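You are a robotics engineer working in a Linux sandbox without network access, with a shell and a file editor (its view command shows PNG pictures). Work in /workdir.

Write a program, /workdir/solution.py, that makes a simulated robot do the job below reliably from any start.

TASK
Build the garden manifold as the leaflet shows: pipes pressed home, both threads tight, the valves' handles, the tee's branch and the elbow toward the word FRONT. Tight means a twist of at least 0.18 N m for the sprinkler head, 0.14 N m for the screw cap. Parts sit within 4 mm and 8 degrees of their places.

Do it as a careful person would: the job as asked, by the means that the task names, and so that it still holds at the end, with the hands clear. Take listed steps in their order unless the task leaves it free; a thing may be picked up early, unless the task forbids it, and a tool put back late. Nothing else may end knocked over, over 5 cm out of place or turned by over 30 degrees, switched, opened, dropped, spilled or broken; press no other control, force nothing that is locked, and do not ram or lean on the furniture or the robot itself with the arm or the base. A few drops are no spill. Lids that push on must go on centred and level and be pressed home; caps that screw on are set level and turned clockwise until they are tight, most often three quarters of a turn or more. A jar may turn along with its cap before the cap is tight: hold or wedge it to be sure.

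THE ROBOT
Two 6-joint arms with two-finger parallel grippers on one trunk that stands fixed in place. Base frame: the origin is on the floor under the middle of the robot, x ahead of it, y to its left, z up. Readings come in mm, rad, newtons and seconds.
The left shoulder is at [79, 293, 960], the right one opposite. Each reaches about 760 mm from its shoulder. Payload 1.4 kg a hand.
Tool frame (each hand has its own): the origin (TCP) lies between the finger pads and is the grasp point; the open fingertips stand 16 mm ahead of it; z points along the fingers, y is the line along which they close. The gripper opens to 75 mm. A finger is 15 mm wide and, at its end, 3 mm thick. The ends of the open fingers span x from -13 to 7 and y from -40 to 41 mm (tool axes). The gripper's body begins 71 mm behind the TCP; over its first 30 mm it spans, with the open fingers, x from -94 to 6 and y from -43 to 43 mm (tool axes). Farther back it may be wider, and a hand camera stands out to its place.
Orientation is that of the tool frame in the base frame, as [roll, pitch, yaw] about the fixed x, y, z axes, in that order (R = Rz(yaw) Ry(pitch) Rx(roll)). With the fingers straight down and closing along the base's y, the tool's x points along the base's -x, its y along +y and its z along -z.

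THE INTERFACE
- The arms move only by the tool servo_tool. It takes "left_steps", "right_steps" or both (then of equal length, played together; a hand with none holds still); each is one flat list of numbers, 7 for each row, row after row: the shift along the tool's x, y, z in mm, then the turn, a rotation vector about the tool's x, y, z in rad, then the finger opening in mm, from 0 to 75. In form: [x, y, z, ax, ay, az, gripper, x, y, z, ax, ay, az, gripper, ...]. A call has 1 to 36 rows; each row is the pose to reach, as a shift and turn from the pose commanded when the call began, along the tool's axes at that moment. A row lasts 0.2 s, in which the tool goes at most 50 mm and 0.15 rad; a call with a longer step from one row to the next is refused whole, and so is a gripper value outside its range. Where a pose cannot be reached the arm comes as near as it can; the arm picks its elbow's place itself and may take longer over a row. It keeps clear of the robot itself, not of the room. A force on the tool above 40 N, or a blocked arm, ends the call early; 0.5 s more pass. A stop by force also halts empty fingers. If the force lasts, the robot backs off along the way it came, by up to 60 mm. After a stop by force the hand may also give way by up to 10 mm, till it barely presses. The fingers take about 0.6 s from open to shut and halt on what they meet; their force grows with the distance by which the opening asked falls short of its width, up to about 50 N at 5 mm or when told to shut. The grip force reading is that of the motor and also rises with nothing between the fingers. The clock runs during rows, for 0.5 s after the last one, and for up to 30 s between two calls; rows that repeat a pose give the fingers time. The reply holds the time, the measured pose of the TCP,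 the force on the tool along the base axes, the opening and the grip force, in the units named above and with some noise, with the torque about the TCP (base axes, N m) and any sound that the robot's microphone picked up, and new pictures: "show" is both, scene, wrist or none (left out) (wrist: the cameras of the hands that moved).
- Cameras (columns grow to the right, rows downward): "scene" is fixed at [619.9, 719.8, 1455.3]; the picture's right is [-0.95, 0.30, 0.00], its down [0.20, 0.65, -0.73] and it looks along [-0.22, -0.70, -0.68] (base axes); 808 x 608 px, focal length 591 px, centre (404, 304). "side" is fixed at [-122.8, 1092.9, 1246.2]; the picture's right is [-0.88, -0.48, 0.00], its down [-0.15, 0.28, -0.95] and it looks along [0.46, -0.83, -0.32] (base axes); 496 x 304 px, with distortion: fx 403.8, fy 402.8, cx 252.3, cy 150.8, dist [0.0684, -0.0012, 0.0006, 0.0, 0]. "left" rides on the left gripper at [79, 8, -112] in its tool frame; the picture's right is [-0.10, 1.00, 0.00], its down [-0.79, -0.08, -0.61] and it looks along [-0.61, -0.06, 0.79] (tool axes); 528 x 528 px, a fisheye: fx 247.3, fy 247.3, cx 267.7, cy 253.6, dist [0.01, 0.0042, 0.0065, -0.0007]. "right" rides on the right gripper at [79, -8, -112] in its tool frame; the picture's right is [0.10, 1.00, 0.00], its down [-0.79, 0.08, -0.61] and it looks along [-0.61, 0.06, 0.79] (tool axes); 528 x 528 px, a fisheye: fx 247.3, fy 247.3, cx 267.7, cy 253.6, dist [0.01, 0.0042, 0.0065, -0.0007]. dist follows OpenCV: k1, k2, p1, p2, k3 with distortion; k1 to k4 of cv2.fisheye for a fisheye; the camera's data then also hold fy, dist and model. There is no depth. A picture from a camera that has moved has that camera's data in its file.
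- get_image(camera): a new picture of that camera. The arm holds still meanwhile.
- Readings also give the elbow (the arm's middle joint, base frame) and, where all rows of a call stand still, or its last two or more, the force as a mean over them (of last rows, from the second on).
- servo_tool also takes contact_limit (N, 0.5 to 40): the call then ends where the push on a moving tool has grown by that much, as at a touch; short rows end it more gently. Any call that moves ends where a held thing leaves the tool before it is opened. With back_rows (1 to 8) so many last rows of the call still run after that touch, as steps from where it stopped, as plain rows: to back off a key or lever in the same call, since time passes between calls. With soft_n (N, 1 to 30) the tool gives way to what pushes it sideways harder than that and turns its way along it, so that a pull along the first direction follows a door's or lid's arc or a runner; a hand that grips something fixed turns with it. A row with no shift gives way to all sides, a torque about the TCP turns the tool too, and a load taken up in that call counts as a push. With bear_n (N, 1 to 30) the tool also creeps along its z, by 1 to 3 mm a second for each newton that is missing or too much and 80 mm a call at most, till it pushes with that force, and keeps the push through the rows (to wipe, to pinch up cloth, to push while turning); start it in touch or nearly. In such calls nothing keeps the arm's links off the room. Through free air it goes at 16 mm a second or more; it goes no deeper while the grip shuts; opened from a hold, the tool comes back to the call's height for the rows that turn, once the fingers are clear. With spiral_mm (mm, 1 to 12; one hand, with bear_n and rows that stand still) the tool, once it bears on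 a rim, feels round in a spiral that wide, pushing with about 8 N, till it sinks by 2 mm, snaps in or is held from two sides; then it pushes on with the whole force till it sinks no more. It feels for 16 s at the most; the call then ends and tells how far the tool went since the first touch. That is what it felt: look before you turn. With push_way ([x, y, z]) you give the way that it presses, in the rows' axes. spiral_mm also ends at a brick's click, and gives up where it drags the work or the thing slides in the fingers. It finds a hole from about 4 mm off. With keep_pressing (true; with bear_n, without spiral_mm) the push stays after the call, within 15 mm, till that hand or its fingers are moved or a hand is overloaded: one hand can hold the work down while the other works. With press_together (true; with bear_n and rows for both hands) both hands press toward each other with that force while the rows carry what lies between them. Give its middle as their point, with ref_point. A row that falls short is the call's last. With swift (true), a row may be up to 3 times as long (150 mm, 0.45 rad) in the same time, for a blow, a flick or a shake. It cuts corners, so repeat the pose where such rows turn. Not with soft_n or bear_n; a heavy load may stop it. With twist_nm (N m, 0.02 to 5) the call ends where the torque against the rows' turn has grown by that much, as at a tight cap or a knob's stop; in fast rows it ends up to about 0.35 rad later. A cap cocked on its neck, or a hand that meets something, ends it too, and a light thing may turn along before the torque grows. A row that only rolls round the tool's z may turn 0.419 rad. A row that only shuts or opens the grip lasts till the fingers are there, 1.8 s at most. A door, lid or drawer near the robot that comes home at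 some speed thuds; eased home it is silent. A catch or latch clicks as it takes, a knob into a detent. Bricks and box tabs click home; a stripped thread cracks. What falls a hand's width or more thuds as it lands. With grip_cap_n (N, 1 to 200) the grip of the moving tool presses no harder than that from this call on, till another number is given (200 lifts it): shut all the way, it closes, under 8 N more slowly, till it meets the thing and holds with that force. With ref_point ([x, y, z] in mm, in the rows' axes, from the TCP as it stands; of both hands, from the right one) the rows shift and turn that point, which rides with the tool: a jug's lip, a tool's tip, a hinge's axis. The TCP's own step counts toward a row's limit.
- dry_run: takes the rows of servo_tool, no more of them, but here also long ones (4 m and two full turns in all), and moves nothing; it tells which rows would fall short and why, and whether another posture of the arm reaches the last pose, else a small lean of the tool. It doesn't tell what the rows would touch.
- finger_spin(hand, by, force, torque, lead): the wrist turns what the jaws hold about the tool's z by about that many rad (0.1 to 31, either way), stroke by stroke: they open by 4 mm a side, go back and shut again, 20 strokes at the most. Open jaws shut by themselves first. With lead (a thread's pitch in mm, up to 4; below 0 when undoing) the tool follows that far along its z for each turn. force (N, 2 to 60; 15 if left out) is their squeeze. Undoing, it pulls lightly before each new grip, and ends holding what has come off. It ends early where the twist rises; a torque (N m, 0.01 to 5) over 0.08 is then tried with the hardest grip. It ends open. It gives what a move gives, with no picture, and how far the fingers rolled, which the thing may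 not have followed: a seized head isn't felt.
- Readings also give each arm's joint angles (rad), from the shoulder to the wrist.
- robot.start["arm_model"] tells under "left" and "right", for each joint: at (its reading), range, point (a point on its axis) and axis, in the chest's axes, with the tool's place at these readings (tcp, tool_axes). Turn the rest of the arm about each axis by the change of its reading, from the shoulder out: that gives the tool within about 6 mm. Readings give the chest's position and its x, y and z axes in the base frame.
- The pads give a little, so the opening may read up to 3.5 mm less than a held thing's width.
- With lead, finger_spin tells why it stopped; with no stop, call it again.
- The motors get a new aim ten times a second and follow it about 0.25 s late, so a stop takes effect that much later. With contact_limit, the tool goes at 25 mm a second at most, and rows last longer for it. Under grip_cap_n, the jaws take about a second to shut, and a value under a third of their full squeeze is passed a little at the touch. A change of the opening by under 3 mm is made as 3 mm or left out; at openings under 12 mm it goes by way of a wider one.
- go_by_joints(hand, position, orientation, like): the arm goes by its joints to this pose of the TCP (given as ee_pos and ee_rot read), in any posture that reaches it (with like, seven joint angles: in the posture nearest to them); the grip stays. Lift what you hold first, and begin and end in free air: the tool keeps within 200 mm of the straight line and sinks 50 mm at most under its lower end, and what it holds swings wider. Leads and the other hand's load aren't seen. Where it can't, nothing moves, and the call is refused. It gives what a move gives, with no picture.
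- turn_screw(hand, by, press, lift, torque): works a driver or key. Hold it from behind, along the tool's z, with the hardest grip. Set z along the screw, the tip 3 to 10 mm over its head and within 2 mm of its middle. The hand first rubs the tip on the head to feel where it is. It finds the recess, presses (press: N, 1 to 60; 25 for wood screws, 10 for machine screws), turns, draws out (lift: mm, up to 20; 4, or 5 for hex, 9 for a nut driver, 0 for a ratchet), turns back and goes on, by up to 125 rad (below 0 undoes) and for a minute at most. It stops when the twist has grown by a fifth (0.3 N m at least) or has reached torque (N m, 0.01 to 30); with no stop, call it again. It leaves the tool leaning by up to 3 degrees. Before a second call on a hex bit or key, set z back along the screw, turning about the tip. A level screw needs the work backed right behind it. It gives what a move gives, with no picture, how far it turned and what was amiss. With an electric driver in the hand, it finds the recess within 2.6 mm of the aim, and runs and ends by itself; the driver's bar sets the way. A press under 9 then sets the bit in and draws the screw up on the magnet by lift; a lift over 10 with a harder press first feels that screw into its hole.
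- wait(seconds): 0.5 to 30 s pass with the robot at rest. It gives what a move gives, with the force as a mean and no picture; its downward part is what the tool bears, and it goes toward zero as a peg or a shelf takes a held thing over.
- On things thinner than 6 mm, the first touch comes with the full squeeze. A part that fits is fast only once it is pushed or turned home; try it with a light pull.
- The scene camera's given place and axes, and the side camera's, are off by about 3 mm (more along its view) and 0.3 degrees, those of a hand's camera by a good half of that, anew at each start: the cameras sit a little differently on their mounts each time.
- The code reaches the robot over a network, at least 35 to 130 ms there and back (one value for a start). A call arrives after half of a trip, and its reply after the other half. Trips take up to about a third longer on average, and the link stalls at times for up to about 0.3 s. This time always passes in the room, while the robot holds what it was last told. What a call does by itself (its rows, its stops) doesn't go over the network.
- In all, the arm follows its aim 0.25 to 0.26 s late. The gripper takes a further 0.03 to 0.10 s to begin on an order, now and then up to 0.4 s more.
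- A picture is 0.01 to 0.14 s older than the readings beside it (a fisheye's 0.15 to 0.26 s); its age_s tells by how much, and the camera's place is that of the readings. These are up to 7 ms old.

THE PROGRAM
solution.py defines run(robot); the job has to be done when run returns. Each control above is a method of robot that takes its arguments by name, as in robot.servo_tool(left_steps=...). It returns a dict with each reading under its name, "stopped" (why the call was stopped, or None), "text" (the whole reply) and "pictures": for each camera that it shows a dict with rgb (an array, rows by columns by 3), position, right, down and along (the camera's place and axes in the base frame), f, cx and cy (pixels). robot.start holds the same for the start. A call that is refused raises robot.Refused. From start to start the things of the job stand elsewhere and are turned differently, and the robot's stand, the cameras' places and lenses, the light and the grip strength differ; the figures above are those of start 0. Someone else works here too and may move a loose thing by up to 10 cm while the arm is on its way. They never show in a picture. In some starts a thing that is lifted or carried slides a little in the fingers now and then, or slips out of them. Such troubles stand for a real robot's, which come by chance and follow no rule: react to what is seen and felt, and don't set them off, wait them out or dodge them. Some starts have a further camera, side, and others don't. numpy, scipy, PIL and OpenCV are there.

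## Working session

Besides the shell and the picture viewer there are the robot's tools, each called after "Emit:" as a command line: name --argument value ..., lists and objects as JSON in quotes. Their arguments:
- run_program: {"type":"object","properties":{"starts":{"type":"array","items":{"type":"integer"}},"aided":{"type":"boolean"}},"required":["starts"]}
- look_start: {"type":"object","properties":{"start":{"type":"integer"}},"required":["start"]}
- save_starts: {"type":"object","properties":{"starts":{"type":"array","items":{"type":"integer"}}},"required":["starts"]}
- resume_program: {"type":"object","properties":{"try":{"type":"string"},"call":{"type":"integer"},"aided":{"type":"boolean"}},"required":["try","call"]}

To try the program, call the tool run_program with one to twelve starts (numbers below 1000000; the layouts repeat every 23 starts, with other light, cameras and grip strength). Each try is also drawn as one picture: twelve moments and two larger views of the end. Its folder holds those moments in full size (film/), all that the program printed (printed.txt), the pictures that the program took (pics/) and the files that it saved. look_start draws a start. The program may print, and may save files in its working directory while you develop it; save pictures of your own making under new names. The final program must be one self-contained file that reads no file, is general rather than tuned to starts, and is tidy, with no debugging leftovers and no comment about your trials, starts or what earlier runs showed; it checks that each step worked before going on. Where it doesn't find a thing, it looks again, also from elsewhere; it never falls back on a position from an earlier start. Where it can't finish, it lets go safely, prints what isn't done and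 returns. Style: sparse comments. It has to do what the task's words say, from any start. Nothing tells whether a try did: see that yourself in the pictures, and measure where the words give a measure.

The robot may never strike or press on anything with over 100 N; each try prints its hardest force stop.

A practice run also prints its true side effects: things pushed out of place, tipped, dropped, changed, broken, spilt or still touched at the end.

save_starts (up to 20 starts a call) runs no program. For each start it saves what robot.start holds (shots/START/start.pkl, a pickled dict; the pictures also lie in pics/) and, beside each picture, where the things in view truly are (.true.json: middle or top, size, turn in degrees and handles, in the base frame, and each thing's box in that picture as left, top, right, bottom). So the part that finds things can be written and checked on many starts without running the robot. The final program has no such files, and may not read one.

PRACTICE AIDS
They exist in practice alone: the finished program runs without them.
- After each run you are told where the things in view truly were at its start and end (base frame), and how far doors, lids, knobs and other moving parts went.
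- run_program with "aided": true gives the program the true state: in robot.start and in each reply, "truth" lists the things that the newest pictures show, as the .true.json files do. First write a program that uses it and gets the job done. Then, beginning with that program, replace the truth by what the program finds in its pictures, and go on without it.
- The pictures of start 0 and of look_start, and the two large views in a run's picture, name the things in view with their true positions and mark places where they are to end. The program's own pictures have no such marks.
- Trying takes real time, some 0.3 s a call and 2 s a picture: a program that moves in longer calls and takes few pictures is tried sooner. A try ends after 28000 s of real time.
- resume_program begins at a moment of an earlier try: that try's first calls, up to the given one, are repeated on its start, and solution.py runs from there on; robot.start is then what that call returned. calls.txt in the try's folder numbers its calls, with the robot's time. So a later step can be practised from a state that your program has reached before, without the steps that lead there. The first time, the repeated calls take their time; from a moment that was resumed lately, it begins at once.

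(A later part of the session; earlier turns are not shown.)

```bash
cd /workdir; ls; wc -l src/*.py harness.py x_common.py x*.py
```

```text
D.json
D1.json
armfit.py
calib.pkl
calib.py
calib1.pkl
cam.py
col1.py
col2.py
colours.npy
colours.pkl
dev.py
dv.py
dv2.py
exp_common.py
fric.npy
harness.py
kin.py
leaf.py
mk.sh
models_dev.py
pics
pv.py
reg.pkl
reg.py
runs
sheet.py
shots
solution.py
src
start0
t1.py
t2.py
t3.py
t4.py
t5.py
t6.py
t7.py
t8.py
t9.py
v
x1.py
x2.py
x3.py
x4.py
x5.py
x_common.py
x_fric.py
x_fric2.py
x_survey.py
zoom.py
   74 src/a_geometry.py
  146 src/b_shapes.py
   81 src/bb_parts.py
   59 src/c_camera.py
   77 src/cc_colour.py
   77 src/d_outline.py
   54 src/e_kinematics.py
   66 src/f_match.py
   84 src/g_world.py
  170 src/h_arm.py
   56 src/i_clear.py
   87 src/j_grips.py
   48 harness.py
   96 x_common.py
   22 x1.py
   17 x2.py
   24 x3.py
   27 x4.py
   26 x5.py
   96 x_common.py
   25 x_fric.py
   18 x_fric2.py
   25 x_survey.py
 1455 total
```

```bash
cd /workdir; cat src/a_geometry.py src/b_shapes.py src/bb_parts.py
```

```text
from functools import lru_cache

import cv2
import numpy as np
from scipy.linalg import block_diag
from scipy.spatial import ConvexHull
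from scipy.spatial.transform import Rotation

UP = np.array([0.0, 0.0, 1.0])
DEG = np.pi / 180


# ---------------------------------------------------------------- rigid poses (4 x 4, mm)

def unit(v):
    v = np.asarray(v, float)
    return v / np.maximum(np.linalg.norm(v, axis=-1, keepdims=True), 1e-12)


def norm(v):
    return np.linalg.norm(v, axis=-1)


def dot(a, b):
    return np.einsum('...i,...i->...', a, b)


def wrap(angle):
    return (angle + np.pi) % (2 * np.pi) - np.pi


def pose(shift=(0, 0, 0), rotation=np.eye(3)):
    shift, rotation = np.asarray(shift, float), np.asarray(rotation, float)
    T = np.zeros(np.broadcast_shapes(shift.shape[:-1], rotation.shape[:-2]) + (4, 4))
    T[..., :3, :3], T[..., :3, 3], T[..., 3, 3] = rotation, shift, 1
    return T


def turn(axis, angle):
    """Pose turned about axis 0, 1 or 2; angle may be an array."""
    angle = np.asarray(angle, float)
    T = np.zeros(angle.shape + (4, 4)) + np.eye(4)
    i, j = (axis + 1) % 3, (axis + 2) % 3
    T[..., i, i] = T[..., j, j] = np.cos(angle)
    T[..., j, i], T[..., i, j] = np.sin(angle), -np.sin(angle)
    return T


def inverse(T):
    R = np.swapaxes(T[..., :3, :3], -1, -2)
    return pose(-(R @ T[..., :3, 3:])[..., 0], R)


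def apply(T, points):
    return np.asarray(points, float) @ np.swapaxes(T[..., :3, :3], -1, -2) + (
        T[..., None, :3, 3] if T.ndim > 2 else T[:3, 3])


def nudged(T, step):
    """T shifted by step[:3] and turned about its own origin by step[3:], in base axes."""
    return pose(T[:3, 3] + step[:3], Rotation.from_rotvec(step[3:]).as_matrix() @ T[:3, :3])


def offset(T, start):
    """The step that nudges start into T."""
    return np.r_[T[:3, 3] - start[:3, 3], Rotation.from_matrix(T[:3, :3] @ start[:3, :3].T).as_rotvec()]


def shifted(T, shift):
    return pose(T[..., :3, 3] + shift, T[..., :3, :3])


def angle_between(a, b):
    return np.arccos(np.clip(dot(unit(a), unit(b)), -1, 1))


# ---------------------------------------------------------------- shapes

(TABLE, WOOD, PLANK, GREY, BLACK, WHITE, YELLOW, ORANGE, GREEN, RED, BLUE, BRASS, HOLE, STEEL, ROBOT,
 UNKNOWN) = range(16)


def lathe(sections, origin=(0, 0, 0), axis=UP, bores=(0, 0)):
    """Cones on one axis, each (from, to, radius, radius, material); bores show as dark discs on the ends."""
    origin, axis = np.array(origin, float), np.array(axis, float)
    ends = (sections[0][0], sections[-1][1])
    discs = [(z - 0.03, z + 0.03, r, r, HOLE) for z, r in zip(ends, bores) if r]
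    return [('cone', origin + a * axis, origin + b * axis, ra, rb, material)
            for a, b, ra, rb, material in list(sections) + discs]


def block(corners, material):
    return [('block', np.array(corners, float), material)]


def box(xs, ys, zs, material):
    return block([(x, y, z) for x in xs for y in ys for z in zs], material)


def hexagon(zs, radius, material, x=0.0):
    return block([(x + radius * np.sin(k * np.pi / 3), radius * np.cos(k * np.pi / 3), z)
                  for k in range(6) for z in zs], material)


class Shape:
    """A union of cones and convex blocks, which can be ray-cast and outlined."""

    def __init__(self, solids):
        cones = [s[1:] for s in solids if s[0] == 'cone']
        blocks = [s[1:] for s in solids if s[0] == 'block']
        self.a, b = (np.array([c[k] for c in cones]).reshape(-1, 3) for k in (0, 1))
        self.ra, self.rb = (np.array([c[k] for c in cones], float) for k in (2, 3))
        self.axis, self.length = unit(b - self.a), norm(b - self.a)
        self.side = unit(np.cross(self.axis, [0.48, 0.6, 0.64]))
        self.material = np.array([s[-1] for s in cones + blocks])
        centres = list((self.a + b) / 2)
        radii = list(np.hypot(self.length / 2, np.maximum(self.ra, self.rb)))
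        self.planes, edges, self.facets = np.zeros((len(blocks), 20, 4)) + [0, 0, 1, 1e5], [], []
        for k, (corners, _) in enumerate(blocks):
            hull = ConvexHull(corners)
            self.planes[k, :len(hull.equations)] = hull.equations * [1, 1, 1, -1]
            edges += [corners[list(pair)] for pair in sorted(
                tuple(np.intersect1d(hull.simplices[i], hull.simplices[j]))
                for i, near in enumerate(hull.neighbors) for j in near
                if i < j and hull.equations[i, :3] @ hull.equations[j, :3] < 0.9999)]
            self.facets += list(corners[hull.simplices])
            centres.append(corners.mean(0))
            radii.append(norm(corners - centres[-1]).max())
        self.edges = np.array(edges).reshape(-1, 2, 3)
        self.centres, self.radii = np.array(centres), np.array(radii)
        self.points = self.lines(None, 2.5)[0]
        self.centre, self.half = (self.points.min(0) + self.points.max(0)) / 2, np.ptp(self.points, axis=0) / 2
        self.radius = norm(self.points - self.centre).max()

    def distances(self, points):
        """Signed distance from each point to each solid."""
        z = points @ self.axis.T - dot(self.a, self.axis)
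        r = np.sqrt(np.abs(dot(points, points)[:, None] - 2 * points @ self.a.T + dot(self.a, self.a) - z * z))
        side = r - self.ra - (self.rb - self.ra) * np.clip(z / self.length, 0, 1)
        end = np.abs(z - self.length / 2) - self.length / 2
        cones = np.hypot(np.maximum(side, 0), np.maximum(end, 0)) + np.minimum(np.maximum(side, end), 0)
        blocks = [(points @ planes[:, :3].T - planes[:, 3]).max(1) for planes in self.planes]
        return np.column_stack([cones] + blocks)

    def skin(self, spacing):
        """Points all over the surface."""
        points = [self.lines(None, spacing)[0]]
        for a, axis, side, length, ra, rb in zip(self.a, self.axis, self.side, self.length, self.ra, self.rb):
            for s in np.linspace(0, 1, int(length / spacing) + 2)[1:-1]:
                r = ra + s * (rb - ra)
                angles = np.arange(0, 2 * np.pi, spacing / max(r, spacing))[:, None]
                points.append(a + s * length * axis + r * (np.cos(angles) * side + np.sin(angles) * np.cross(axis, side)))
        for corners in self.facets:
            n = int(norm(corners - np.roll(corners, 1, 0)).max() / spacing) + 1
            points.append(np.array([(i, j, n - i - j) for i in range(n + 1) for j in range(n + 1 - i)]) / n @ corners)
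        points = np.concatenate(points)
        points = points[self.distances(points).min(1) > -0.5]
        return points[np.sort(np.unique(np.round(points / spacing), axis=0, return_index=True)[1])]

    def cast(self, eye, rays):
        """Distance, solid and face that each ray meets first."""
        distance, solid, face = np.full(len(rays), np.inf), np.full(len(rays), -1), np.zeros(len(rays), int)
        to = self.centres - eye
        reach = dot(to, to) - (self.radii + 0.1) ** 2
        ray, hit = np.nonzero(rays @ to.T > np.where(reach > 0, np.sqrt(np.abs(reach)), -np.inf))
        cone = hit < len(self.a)
        t, f = np.empty(len(ray)), np.empty(len(ray), int)
        with np.errstate(all='ignore'):
            t[cone], f[cone] = self.cast_cones(eye, rays[ray[cone]], hit[cone])
            planes = self.planes[hit[~cone] - len(self.a)]
            slope = dot(planes[..., :3], rays[ray[~cone], None]) + 1e-12
            cross = (planes[..., 3] - planes[..., :3] @ eye) / slope
            enter, leave = np.where(slope < 0, cross, -np.inf), np.where(slope > 0, cross, np.inf).min(1)
            t[~cone] = np.where((enter.max(1) < leave) & (enter.max(1) > 0), enter.max(1), np.inf)
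            f[~cone] = enter.argmax(1) + 3
        order = np.argsort(-t)[np.count_nonzero(np.isinf(t)):]
        distance[ray[order]], solid[ray[order]], face[ray[order]] = t[order], hit[order], f[order]
        return distance, solid, face

    def cast_cones(self, eye, d, k):
        o, u, ra, rb, length = eye - self.a[k], self.axis[k], self.ra[k], self.rb[k], self.length[k]
        oz, dz, od, oo, slope = dot(o, u), dot(d, u), dot(o, d), dot(o, o), (rb - ra) / length
        r0 = ra + slope * oz
        a, b, c = 1 - dz * dz * (1 + slope * slope), od - oz * dz - slope * dz * r0, oo - oz * oz - r0 * r0
        t = (-b - np.sqrt(b * b - a * c)) / a
        z = oz + t * dz
        options = [np.where((z >= 0) & (z <= length) & (t > 0), t, np.inf)]
        for z, r in ((0, ra), (length, rb)):
            t = (z - oz) / dz
            options.append(np.where((oo + 2 * t * od + t * t - z * z <= r * r) & (t > 0), t, np.inf))
        return np.min(options, 0), np.argmin(options, 0)

    def lines(self, eye, spacing):
        """Points and tangents on all rims and edges, and on the cones' flanks as seen from eye."""
        def divide(lengths):
            counts = np.round(lengths / spacing).astype(int)
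            index = np.repeat(np.arange(len(counts)), counts)
            return index, ((np.arange(counts.sum()) - (np.cumsum(counts) - counts)[index] + 0.5)
                           / counts[index])[:, None]

        other, b = np.cross(self.axis, self.side), self.a + self.axis * self.length[:, None]
        points, tangents, segments = [], [], [self.edges]
        for centre, r in ((self.a, self.ra), (b, self.rb)):
            k, s = divide(2 * np.pi * r)
            cos, sin = np.cos(2 * np.pi * s), np.sin(2 * np.pi * s)
            points.append(centre[k] + r[k, None] * (cos * self.side[k] + sin * other[k]))
            tangents.append(cos * other[k] - sin * self.side[k])
        if eye is not None:
            o = eye - self.a
            oz = dot(o, self.axis)
            out = o - oz[:, None] * self.axis
            cos = (self.ra + (self.rb - self.ra) / self.length * oz) / np.maximum(norm(out), 1e-6)
            seen, out = np.abs(cos) < 1, unit(out)
            for sign in (-1, 1):
                way = cos[:, None] * out + sign * np.sqrt(np.abs(1 - cos ** 2))[:, None] * np.cross(self.axis, out)
                segments.append(np.stack([self.a + self.ra[:, None] * way, b + self.rb[:, None] * way], 1)[seen])
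        start, end = np.concatenate(segments).transpose(1, 0, 2)
        k, s = divide(norm(end - start))
        return (np.concatenate(points + [start[k] + s * (end - start)[k]]),
                np.concatenate(tangents + [unit(end - start)[k]]))


# ---------------------------------------------------------------- the kit (z along a part, front at -y)

PIPE, FITTING, BORE = 10.8, 13.35, 11.3
FRONT = (0, -1, 0)
OUTLETS = (-170.0, -85.0, 0.0, 85.0, 170.0)
SOCKET_TOP, BOARD_TOP = 73.0, 8.5


def pipe(length, material):
    return lathe([(0, length, PIPE, PIPE, material)], bores=(9.1, 9.1))


def valve(handle):
    return (lathe([(0, 12.4, FITTING, FITTING, GREY), (12.4, 25.8, 19.7, 19.7, BLACK), (25.8, 52, 18.5, 18.5, GREY),
                   (52, 58, 18.5, FITTING, GREY), (58, 78, FITTING, FITTING, GREY)], bores=(BORE, BORE))
            + lathe([(15, 23.8, 9, 9, GREY), (23.8, 34.9, 10.3, 10.3, handle)], (0, 0, 42.3), FRONT)
            + box((-4, 4), (-34.8, -27.7), (15.5, 69.1), handle))


def elbow():
    solids = (lathe([(0, 26, FITTING, FITTING, GREY)], bores=(BORE, 0))
              + lathe([(14, 39.8, FITTING, FITTING, GREY)], (0, 0, 40), FRONT, (0, BORE)))
    for a in np.radians([15, 45, 75]):
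        solids += lathe([(-7, 7, 13.15, 13.15, GREY)], (0, 14 * np.cos(a) - 14, 26 + 14 * np.sin(a)),
                        (0, -np.sin(a), np.cos(a)))
    return solids


def header():
    tees = [(x - 38.7, x + 38.7, FITTING, FITTING, GREY) for x in OUTLETS]
    solids = box((-230, 230), (-49.7, 49.7), (0, 17.3), PLANK) + lathe(
        [(-229.1, -210.2, 13, 13, BRASS), (-210.2, 211, PIPE, PIPE, GREY)] + tees
        + [(211, 226, FITTING, FITTING, WHITE)], (0, 0, 33.3), (1, 0, 0))
    for x in OUTLETS[:4]:
        solids += lathe([(33.3, SOCKET_TOP, FITTING, FITTING, GREY)], (x, 0, 0), bores=(0, BORE))
    return (solids + hexagon((73, 81.3), 16.5, GREY, OUTLETS[4])
            + lathe([(33.3, 73, FITTING, FITTING, GREY), (81.3, 93.1, 9.8, 9.8, HOLE)], (OUTLETS[4], 0, 0)))


def board(half_x, half_y, pegs, radius, height):
    return sum((lathe([(BOARD_TOP, BOARD_TOP + height, radius, radius, WOOD)], (x, y, 0)) for x, y in pegs),
               box((-half_x, half_x), (-half_y, half_y), (0, BOARD_TOP), WOOD))


FITTING_PEGS = [(x, 86.9) for x in (-54.5, 0.5, 55.5)] + [(x, 3.9) for x in (-82.5, -27.5, 27.5, 82.5)]
PIPE_PEGS = [(-32, 94), (32, 61), (-32, 31), (32, -2), (-32, -32), (32, -65), (-32, -95)]
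WASHER_REST = (-54.5, -88.2, 16.6)
SHAPES = {name: Shape(solids) for name, solids in {
    'header': header(),
    'fittings board': (board(110, 124.9, FITTING_PEGS, 10, 12)
                       + box((-58.5, -50.5), (-107.7, -68.7), (BOARD_TOP, WASHER_REST[2]), WOOD)),
    'pipe board': board(62.5, 125.6, PIPE_PEGS, 8, 16),
    'long pipe': pipe(115, WHITE),
    'short pipe': pipe(80, GREY),
    'stub pipe': pipe(62, BLACK),
    'blue valve': valve(BLUE),
    'red valve': valve(RED),
    'tee': (lathe([(0, 10.1, 13.5, 13.5, BLACK), (10.1, 78, FITTING, FITTING, GREY)], bores=(BORE, BORE))
            + lathe([(0, 39.6, FITTING, FITTING, GREY)], (0, 0, 39.4), FRONT, (0, BORE))),
    'elbow': elbow(),
    'adaptor': (lathe([(0, 23.4, FITTING, FITTING, GREY), (32.7, 46.4, 9.7, 9.7, HOLE)], bores=(BORE, 0))
                + hexagon((23.4, 32.7), 17.9, GREY)),
    'hose tail': lathe([(0, 27, FITTING, FITTING, ORANGE), (27, 30.6, FITTING, 7.1, ORANGE),
                        (30.6, 55, 7.1, 7.1, ORANGE)], bores=(BORE, 5)),
    'sprinkler head': lathe([(0, 17.3, 15.9, 15.9, GREEN), (17.3, 22.3, 15.9, 9, GREEN), (22.3, 30.3, 9, 9, GREEN),
                             (30.3, 41.5, 6, 6, ORANGE), (41.5, 42, 11, 11, ORANGE), (42, 45, 11, 1, ORANGE)],
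                            bores=(10, 0)),
    'screw cap': lathe([(0, 17.6, 15.6, 15.6, YELLOW), (17.6, 19, 15.6, 13, YELLOW)], bores=(10, 0)),
    'stop end': lathe([(0, 25.6, FITTING, FITTING, WHITE), (25.6, 29.5, FITTING, 1, WHITE)], bores=(BORE, 0)),
    'washer': lathe([(0, 3, 15.5, 15.5, BLACK)]),
}.items()}
FINGER = np.array([(6.4, 0, 14.7), (-5.6, 0, 15.3), (-23.4, 0, -6.9), (-44.7, 0, -46.7), (15, 0, -68),
                   (5.2, 2.2, 16.1), (3.5, 25.2, -49.9), (15.1, 17, -65.7), (-46.5, 8.7, -50)])


@lru_cache(None)
def gripper(gap):
    return Shape(sum((block((FINGER + [0, gap / 2, 0]) * [1, side, 1], ROBOT) for side in (-1, 1)),
                     box((-95, -8), (-50, 50), (-200, -62), ROBOT)))
```

```bash
cd /workdir; cat src/c_camera.py src/cc_colour.py src/d_outline.py src/e_kinematics.py src/f_match.py src/g_world.py
```

```text
# ---------------------------------------------------------------- cameras

class View:
    """A picture with its lens; T is the camera's pose."""

    def __init__(self, picture):
        axes = np.column_stack([picture[k] for k in ('right', 'down', 'along')])
        self.T = pose(picture['position'], Rotation.from_matrix(axes).as_matrix())
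        self.focal = np.array([picture['f'], picture.get('fy', picture['f'])])
        self.middle = np.array([picture['cx'], picture['cy']])
        self.fisheye = picture.get('model') == 'fisheye'
        self.dist = np.array(picture.get('dist', np.zeros(5)), float)
        self.rgb = np.asarray(picture['rgb'], np.float32)
        self.size = np.array(self.rgb.shape[1::-1])

    @property
    def eye(self):
        return self.T[:3, 3]

    def project(self, points, T=None):
        p = apply(inverse(self.T if T is None else T), points)
        xy, z, k = p[..., :2], p[..., 2:], self.dist
        if self.fisheye:
            r = norm(xy)[..., None] + 1e-9
            angle = np.arctan2(r, z)
            a = np.minimum(angle, 1.3) ** 2
            xy = xy / r * angle * (1 + a * (k[0] + a * (k[1] + a * (k[2] + a * k[3]))))
        else:
            xy = xy / np.maximum(z, 1e-3)
            a = np.minimum(dot(xy, xy), 1.0)[..., None]
            xy = xy * (1 + a * (k[0] + a * k[1]))
        return xy * self.focal + self.middle

    def rays(self, pixels):
        xy, k = (np.asarray(pixels, float) - self.middle) / self.focal, self.dist
        bent = r = norm(xy)[..., None] + 1e-9
        for _ in range(4):
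            a = np.minimum(r, 1.3) ** 2
            r = bent / (1 + a * (k[0] + a * (k[1] + self.fisheye * a * (k[2] + a * k[3]))))
        angle = r if self.fisheye else np.arctan(r)
        return np.concatenate([xy / bent * np.sin(angle), np.cos(angle)], -1) @ self.T[:3, :3].T

    def inside(self, pixels, margin=3):
        good = ((pixels > margin) & (pixels < self.size - 1 - margin)).all(-1)
        return good & (norm(pixels - self.middle) < 272 - margin) if self.fisheye else good

    def may_show(self, body):
        to = body.centre - self.eye
        return norm(to) < 330 + body.shape.radius and (
            angle_between(to, self.T[:3, 2]) < 1.1 + body.shape.radius / norm(to))


def sample(image, pixels):
    flat = np.asarray(pixels, np.float32).reshape(-1, 2)
    padded = np.resize(flat, (len(flat) // 1024 + 1, 1024, 2))
    values = cv2.remap(image, padded, None, cv2.INTER_LINEAR, borderMode=cv2.BORDER_REPLICATE)
    return values.reshape((-1,) + image.shape[2:])[:len(flat)].reshape(pixels.shape[:-1] + image.shape[2:])


# ---------------------------------------------------------------- colours

# material, weight, mean of (log brightness, red - green, blue - green) against the table, Cholesky factor
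COLOURS = (
    (TABLE, 0.13, -0.45, 0.03, -0.07, 0.193, -0.002, 0.02, -0.009, -0.013, 0.032),
    (TABLE, 0.86, -0.02, 0, -0.01, 0.135, -0.004, 0.015, 0.011, -0.008, 0.022),
    (TABLE, 0.01, 0.04, -0.08, 0.1, 0.101, -0.002, 0.015, 0.004, -0.008, 0.032),
    (WOOD, 0.39, -0.81, 0.18, -0.21, 0.233, 0.018, 0.032, 0.008, -0.016, 0.03),
    (WOOD, 0.61, -0.44, 0.2, -0.28, 0.159, -0.025, 0.031, -0.012, 0.008, 0.038),
    (PLANK, 0.41, -1.3, 0.19, -0.13, 0.42, -0.045, 0.052, 0.055, -0.049, 0.04),
    (PLANK, 0.59, -0.85, 0.22, -0.1, 0.16, 0.023, 0.047, -0.006, -0.028, 0.025),
    (GREY, 0.05, -0.97, 0.1, -0.12, 0.495, 0, 0.065, -0.012, -0.077, 0.056),
    (GREY, 0.67, -1.01, -0.04, 0.08, 0.234, -0.027, 0.043, 0.033, -0.039, 0.032),
    (GREY, 0.28, -0.4, -0.1, 0.15, 0.243, 0.011, 0.03, -0.009, -0.02, 0.024),
    (BLACK, 0.54, -1.84, 0.15, -0.19, 0.298, -0.006, 0.039, -0.006, -0.033, 0.049),
    (BLACK, 0.46, -1.42, 0.08, -0.1, 0.408, 0.008, 0.072, 0.002, -0.098, 0.045),
    (WHITE, 0.7, -0.62, 0.03, -0.04, 0.216, -0.011, 0.029, 0.011, -0.02, 0.028),
    (WHITE, 0.3, 0.06, -0.03, 0.06, 0.145, -0.004, 0.018, 0.013, -0.011, 0.021),
    (YELLOW, 0.14, -1.19, 0.2, -1.36, 0.203, 0.007, 0.045, 0.05, -0.086, 0.199),
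    (YELLOW, 0.86, -0.49, 0.1, -1.26, 0.245, -0.039, 0.03, 0.184, 0.06, 0.224),
    (ORANGE, 0.65, -1.22, 0.63, -0.92, 0.241, 0.033, 0.056, 0.007, -0.116, 0.123),
    (ORANGE, 0.35, -0.57, 0.53, -0.59, 0.215, -0.082, 0.072, 0.033, -0.02, 0.164),
    (GREEN, 1, -1.32, -0.5, -0.47, 0.265, -0.048, 0.132, 0.056, 0.017, 0.065),
    (RED, 0.74, -1.44, 1.12, -0.19, 0.183, 0.032, 0.113, 0.033, 0.007, 0.073),
    (RED, 0.26, -1.11, 1.11, -0.01, 0.242, -0.062, 0.128, 0.026, -0.005, 0.036),
    (BLUE, 0.56, -1.24, -0.22, 0.54, 0.202, -0.031, 0.085, 0.034, -0.071, 0.041),
    (BLUE, 0.44, -1.07, -0.37, 0.66, 0.235, -0.002, 0.086, 0.032, -0.049, 0.037),
    (BRASS, 0.63, -1.11, 0.27, -0.93, 0.341, -0.016, 0.04, 0.02, 0.023, 0.137),
    (BRASS, 0.37, -0.24, 0.12, -0.69, 0.245, -0.064, 0.039, 0.218, -0.092, 0.14),
    (HOLE, 1, -1.74, -0.09, 0.11, 0.312, -0.003, 0.052, 0.01, -0.04, 0.041),
)
LEVELS = 56


def table_white(view):
    """Colour of the lit table top, by which all other colours are judged."""
    grid = np.stack(np.meshgrid(np.arange(20, 510, 3.0), np.arange(10, 300, 3.0)), -1).reshape(-1, 2)
    rays = view.rays(grid)
    x, y, _ = (view.eye + rays * (TABLE_Z - view.eye[2]) / np.minimum(rays[:, 2:], -0.1)).T
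    colours = sample(view.rgb, grid[view.inside(grid) & (x > 250) & (x < 620) & (np.abs(y) < 600)])
    light = colours.mean(1)
    table = colours[light > 0.72 * np.percentile(light, 90)]
    unclipped = table[table.max(1) <= max(245, np.percentile(table.max(1), 15))]
    tint = np.median(unclipped / unclipped.mean(1, keepdims=True), 0)
    return tint * np.percentile(table.mean(1), 70)


class Palette:
    """How well a colour of one camera suits each material, from 0 to 1."""

    def __init__(self, view):
        steps = 255 * ((np.arange(LEVELS) + 0.5) / LEVELS) ** 2
        rgb = np.stack(np.meshgrid(steps, steps, steps, indexing='ij'), -1).reshape(-1, 3)
        r, g, b = np.log(rgb / table_white(view) + 0.06).T
        hues = np.stack([(r + g + b) / 3, r - g, b - g], -1)
        density = np.zeros((LEVELS ** 3, UNKNOWN + 1), np.float32)
        for material, weight, *numbers in COLOURS:
            L = np.zeros((3, 3))
            L[np.tril_indices(3)] = numbers[3:]
            z = (hues - numbers[:3]) @ np.linalg.inv(L).T
            density[:, material] += weight / np.linalg.det(L) * (1 + dot(z, z) / 7) ** -5
        self.table = density / (density.max(1, keepdims=True) + 0.3)
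        clipped = (rgb.max(1) > 245) & (rgb.min(1) > 200)
        self.table[np.ix_(clipped, [TABLE, WHITE, GREY])] = 1, 1, 0.1
        self.table[:, BLACK] = np.maximum(self.table[:, BLACK], 0.6 * self.table[:, HOLE])
        self.table[:, HOLE] = np.maximum(self.table[:, HOLE], 0.3 * self.table[:, BLACK])
        self.table[:, ROBOT] = self.table[:, [BLACK, HOLE]].max(1)

    @staticmethod
    def index(rgb):
        r, g, b = np.moveaxis((np.sqrt(np.maximum(rgb, 0) / 255.1) * LEVELS).astype(np.int32), -1, 0)
        return (r * LEVELS + g) * LEVELS + b

    def suits(self, rgb, material):
        return self.table[self.index(rgb), material]


# ---------------------------------------------------------------- outlines of known things in a picture

TABLE_Z = 720.0


class Body:
    def __init__(self, name, shape, T, holder=None):
        self.name, self.shape, self.T, self.holder = name, shape, T, holder
        self.slots = self.anchor = None

    @property
    def centre(self):
        return apply(self.T, self.shape.centre)

    def storey(self):
        return self.holder.storey() + 1 if isinstance(self.holder, Body) else 0


def cast(bodies, eye, rays):
    """Distance, body, surface and material that each ray meets first; the table is body -1."""
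    distance = np.where(rays[:, 2] < -0.02, (TABLE_Z - eye[2]) / np.minimum(rays[:, 2], -0.02), np.inf)
    owner, surface, material = np.full(len(rays), -1), np.zeros(len(rays), int), np.full(len(rays), UNKNOWN)
    for k, body in enumerate(bodies):
        to = body.centre - eye
        reach = to @ to - body.shape.radius ** 2 - 1
        near = np.flatnonzero(rays @ to > np.sqrt(reach)) if reach > 0 else np.arange(len(rays))
        if len(near):
            R = body.T[:3, :3]
            t, solid, face = body.shape.cast((eye - body.T[:3, 3]) @ R, rays[near] @ R)
            first = t < distance[near]
            near, solid = near[first], solid[first]
            distance[near], owner[near], surface[near] = t[first], k, solid * 32 + face[first]
            material[near] = body.shape.material[solid]
    return distance, owner, surface, material


class Outline:
    """Visible edge points of some bodies among all; normals point from the body's surface outward."""

    def __init__(self, view, bodies, among, step=3.0):
        eye, rows = view.eye, [np.zeros((0, 9))]
        for body in bodies:
            distance = max(norm(body.centre - eye) - body.shape.radius / 2, 90.0)
            spacing = float(np.clip(step * distance / view.focal[0], 1.0, 6.0)) * (1 + (body.shape.radius > 100))
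            local, tangents = body.shape.lines(apply(inverse(body.T), eye), spacing)
            rows.append(np.c_[local, tangents @ body.T[:3, :3].T, np.full(len(local), among.index(body)),
                              np.arange(len(local)), np.full(len(local), spacing)])
        rows = np.concatenate(rows)
        self.among, self.local, self.owner = among, rows[:, :3], rows[:, 6].astype(int)
        self.index, self.spacing = rows[:, 7].astype(int), rows[:, 8]
        points = self.points()
        self.pixels = view.project(points)
        along = view.project(points + 0.05 * rows[:, 3:6]) - self.pixels
        self.length = np.minimum(norm(along) / 0.05 * self.spacing, 8.0)
        self.normals = unit(along) @ [[0, 1], [-1, 0]]
        self.keep(view.inside(self.pixels))
        depth = norm(self.points() - eye)
        sides = self.pixels + np.array([-0.4, 0.4, -2.2, 2.2])[:, None, None] * self.normals
        distance, owner, _, material = (a.reshape(4, -1) for a in cast(among, eye, view.rays(sides.reshape(-1, 2))))
        gap = np.where(owner[:2] == self.owner, np.abs(distance[:2] - depth), np.inf)
        own, every = gap.argmin(0), np.arange(len(depth))
        self.normals *= (1 - 2 * own)[:, None]
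        self.inner, self.outer = material[own, every], material[1 - own, every]
        slack = 1.5 + 0.3 * np.sqrt(depth)
        self.keep((gap.min(0) < slack) & (distance[:2].min(0) > depth - slack) & (self.inner != self.outer)
                  & (material[:2] == material[2:]).all(0) & ((self.outer != ROBOT) | (self.inner == ROBOT)))

    def keep(self, chosen):
        for name, value in vars(self).items():
            if isinstance(value, np.ndarray):
                setattr(self, name, value[chosen])

    def points(self):
        T = np.array([body.T for body in self.among])[self.owner]
        return (T[:, :3, :3] @ self.local[..., None])[..., 0] + T[:, :3, 3]


# ---------------------------------------------------------------- the arms' geometry

SIDES = {'left': 1.0, 'right': -1.0}
JOINT_LOW = np.array([-2.5, -1.536, 0.30, -1.536, -1.536, -2.059])
JOINT_HIGH = np.array([2.5, 2.059, 3.054, 1.536, 1.536, 2.059])
UPPER_ARM, FOREARM, FOREARM_BEND = 264.0, np.hypot(245, 60), np.arctan2(60, 245)
JOINT_AXES = (2, 1, 1, 1, 0, 2)
FINGERS_DOWN = turn(1, np.pi)
WRIST_TO_TOOL = pose([-44, 0, -166.3]) @ FINGERS_DOWN


def shoulder(hand):
    return np.array([60.0, 300 * SIDES[hand], 960.0])


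def links(hand, q):
    """Frames of the six joints and of the tool."""
    q = np.asarray(q, float) + [0, 0, 0, -np.pi, 0, 0]
    steps = (shoulder(hand), (20, 0, 0), (0, 0, UPPER_ARM), (-60, 0, 245), (0, 0, -74), (0, 0, 0))
    frames = [np.eye(4)]
    for k in range(6):
        frames.append(frames[-1] @ pose(steps[k]) @ turn(JOINT_AXES[k], q[..., k]))
    return frames[1:] + [frames[-1] @ WRIST_TO_TOOL]


def solve_joints(hand, T):
    """Joint angles for tool poses, and how far each pose is inside the arm's limits (rad)."""
    wrist = T @ inverse(WRIST_TO_TOOL)
    x, y, z = np.moveaxis(wrist[..., :3, 3] - shoulder(hand), -1, 0)
    bearing = np.arctan2(y, x)
    M = turn(2, -bearing) @ wrist
    pitch = np.arctan2(M[..., 0, 2], M[..., 2, 2])
    r, z = np.hypot(x, y) - 20 + 74 * np.sin(pitch), z + 74 * np.cos(pitch)
    cos = (r * r + z * z - UPPER_ARM ** 2 - FOREARM ** 2) / (2 * UPPER_ARM * FOREARM)
    bend = np.arccos(np.clip(cos, -1, 1))
    lean = np.arctan2(r, z) - np.arctan2(FOREARM * np.sin(bend), UPPER_ARM + FOREARM * np.cos(bend))
    q = np.stack([bearing, lean, bend + FOREARM_BEND, pitch + np.pi - lean - bend - FOREARM_BEND,
                  np.arcsin(np.clip(-M[..., 1, 2], -1, 1)), np.arctan2(M[..., 1, 0], M[..., 1, 1])], -1)
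    margin = np.minimum(q - JOINT_LOW, JOINT_HIGH - q).min(-1)
    return q, np.minimum(margin, np.where(cos < 1, bend - 0.2, 0.8 - cos))


def jacobian(hand, q):
    """Shift of the TCP and turn of the tool for each joint's turn."""
    frames = links(hand, q)
    axes = np.array([frame[:3, k] for frame, k in zip(frames, JOINT_AXES)])
    return np.c_[np.cross(axes, frames[6][:3, 3] - np.array(frames)[:6, :3, 3]), axes].T


def leaning(heading, tilt):
    """Tool pointing down, its fingers raised by tilt toward the heading."""
    return turn(2, heading) @ turn(1, -np.asarray(tilt)) @ FINGERS_DOWN


# ---------------------------------------------------------------- matching outlines to a picture

class Matches:
    """The picture's edges across each outline point, weighed by contrast and by the colours on both sides."""

    def __init__(self, view, outline, reach):
        self.view, self.outline = view, outline
        steps, normals = np.arange(-reach - 2.5, reach + 2.6, 0.5), outline.normals
        self.start = view.project(outline.points())
        line = self.start[:, None] + steps[:, None] * normals[:, None]
        aside = 0.8 * normals[:, None, ::-1] * [1, -1]
        rgb = (sample(view.rgb, line + aside) + sample(view.rgb, line - aside)) / 2
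        linear = 255 * (rgb / 255) ** 1.7
        slope = norm(linear[:, 2:] - linear[:, :-2])
        slope = (slope[:, 2:] + 2 * slope[:, 1:-1] + slope[:, :-2]) / 4
        before, here, after = slope[:, 1:-3], slope[:, 2:-2], slope[:, 3:-1]
        peak = (here > before) & (here >= after)
        self.offsets = steps[4:-4] + peak * 0.25 * (before - after) / np.minimum(before - 2 * here + after, -1e-6)
        light = rgb[:, 4:-4].mean(-1)
        contrast = here / (1.7 * ((light + 10) / 255) ** 0.7 * (light + 40))
        index, table = view.palette.index(rgb), view.palette.table
        own, other = outline.inner[:, None], outline.outer[:, None]
        inner = table[index[:, :-8], own]
        outer = np.where(other == UNKNOWN, 1 - 0.6 * table[index[:, 8:], own], table[index[:, 8:], other])
        self.strength = (peak * contrast ** 2 / (contrast ** 2 + 0.1 ** 2) * np.minimum(contrast / 0.6 + 0.6, 1.2)
                         * (0.08 + 0.92 * inner ** 0.4) * (0.3 + 0.7 * outer ** 0.3))

    def residuals(self, pixels, sigma):
        """For each point at pixels: the way to its edge and the trust in that."""
        way = self.offsets - dot(pixels - self.start, self.outline.normals)[:, None]
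        weights = self.strength * np.exp(-0.5 * (way / np.reshape(sigma, (-1, 1))) ** 2)
        total = weights.sum(1) + 1e-9
        return dot(weights, way) / total, total / (total + 0.15) * np.minimum(1, dot(weights, self.strength) / total)

    def support(self, body):
        """Share of the body's visible outline that the picture bears out, and that outline's length."""
        own = self.outline.owner == self.outline.among.index(body)
        length = self.outline.length * own
        trust = self.residuals(self.view.project(self.outline.points()), 1.0)[1]
        return (trust @ length) / (length.sum() + 1e-6), length.sum()


def twist_rows(view, outline):
    """Pixels of the outline's points, and how each moves across its edge for a twist about the base's origin."""
    points = outline.points()
    pixels = view.project(points + np.vstack([np.zeros(3), 0.01 * np.eye(3)])[:, None])
    G = dot(pixels[1:] - pixels[0], outline.normals).T / 0.01
    return pixels[0], np.c_[G, np.cross(points, G)]


def about(point):
    """Turns a twist about this point into one about the base's origin."""
    A = np.eye(6)
    A[:3, 3:] = np.cross(point, np.eye(3)).T
    return A


def both_axes(T):
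    return np.kron(np.eye(2), T[:3, :3])


def spread(shift, angle):
    """Covariance of a pose from its deviations in mm and degrees."""
    return np.diag(np.r_[np.broadcast_to(shift, 3), np.broadcast_to(angle, 3) * DEG] ** 2)


# ---------------------------------------------------------------- what is known of the room and the arms

class World:
    """A Kalman filter over the arms' errors and the poses of all things."""

    def __init__(self):
        self.x, self.P = np.zeros(0), np.zeros((0, 0))
        self.arms, self.bodies = {}, []

    def extend(self, mean, covariance):
        slots = len(self.x) + np.arange(len(mean))
        self.x, self.P = np.r_[self.x, mean], block_diag(self.P, covariance)
        return slots

    def put(self, body, T, covariance, holder=None):
        """Starts the body's estimate anew at T; it and the covariance are kept in the frame of any holder."""
        if body.slots is None:
            body.slots = self.extend(np.zeros(6), covariance)
        if body not in self.bodies:
            self.bodies.append(body)
        self.x[body.slots] = self.P[body.slots] = self.P[:, body.slots] = 0
        self.P[np.ix_(body.slots, body.slots)] = covariance
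        body.holder, body.anchor, body.T = holder, inverse(holder.T) @ T if holder else T, T

    def doubt(self, body, covariance):
        self.P[np.ix_(body.slots, body.slots)] += covariance

    def refresh(self):
        for arm in self.arms.values():
            arm.T = arm.true_pose(arm.q, arm.lash)
        for body in sorted(self.bodies, key=Body.storey):
            T = nudged(body.anchor, self.x[body.slots])
            body.T = body.holder.T @ T if body.holder else T

    def sensitivity(self, body):
        """The body's twist for each change of the state."""
        if isinstance(body.holder, Body):
            S = self.sensitivity(body.holder)
        else:
            S = body.holder.sensitivity() if body.holder else np.zeros((6, len(self.x)))
        if body.slots is not None:
            S[:, body.slots] = about(body.T[:3, 3]) @ (both_axes(body.holder.T) if body.holder else np.eye(6))
        return S

    def observe(self, arm, view, skip=()):
        """Fits the state to a picture; returns each body's support in it."""
        prior, hands = self.x.copy(), [other.hand_body() for other in self.arms.values()]
        own = hands[list(self.arms.values()).index(arm)]
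        among = self.bodies + hands
        view.T, view.hands = arm.camera(), hands
        wanted = [body for body in self.bodies if body not in skip and view.may_show(body)] + [own] * (arm.gap > 60)
        covariance = self.P
        for stage, floor in enumerate((2.0, 1.3, 0.9)):
            outline = Outline(view, wanted, among) if stage != 1 else outline
            outline.keep((outline.inner != ROBOT) | (outline.pixels[:, 1] < 305))
            seen = [(body, outline.owner == among.index(body)) for body in wanted]
            relative = [self.sensitivity(body) - arm.sensitivity(camera=True) for body in wanted]
            rows, sigma = twist_rows(view, outline)[1], np.zeros(len(outline.owner))
            for (body, own_points), S in zip(seen, relative):
                sigma[own_points] = dot(rows[own_points] @ (S @ covariance @ S.T), rows[own_points])
            sigma = np.clip(np.sqrt(sigma) * 0.6 ** stage, floor, 6.0 / 2 ** stage)
            matches = Matches(view, outline, np.ceil(2 * sigma.max(initial=1.5)))
            for _ in range(3):
                pixels, rows = twist_rows(view, outline)
                way, trust = matches.residuals(pixels, sigma)
                weights = trust * outline.length / 3 / np.maximum(sigma, 1) ** 2
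                H, g = np.zeros_like(self.P), np.zeros_like(self.x)
                for (body, own_points), S in zip(seen, relative):
                    J, A = rows[own_points], about(body.centre)
                    information = J.T @ (J * weights[own_points, None])
                    blunt = np.linalg.inv(np.eye(6) + information @ A @ MODEL_ERROR @ A.T)
                    H += S.T @ blunt @ information @ S
                    g += S.T @ blunt @ J.T @ (weights * way)[own_points]
                gain = np.linalg.solve(np.eye(len(g)) + self.P @ H, self.P)
                self.x = prior + gain @ (g + H @ (self.x - prior))
                self.refresh()
                view.T, own.T = arm.camera(), arm.T
        self.P = (gain + gain.T) / 2
        return {body: matches.support(body) for body in wanted}


MODEL_ERROR = spread(0.15, 0.25)
```

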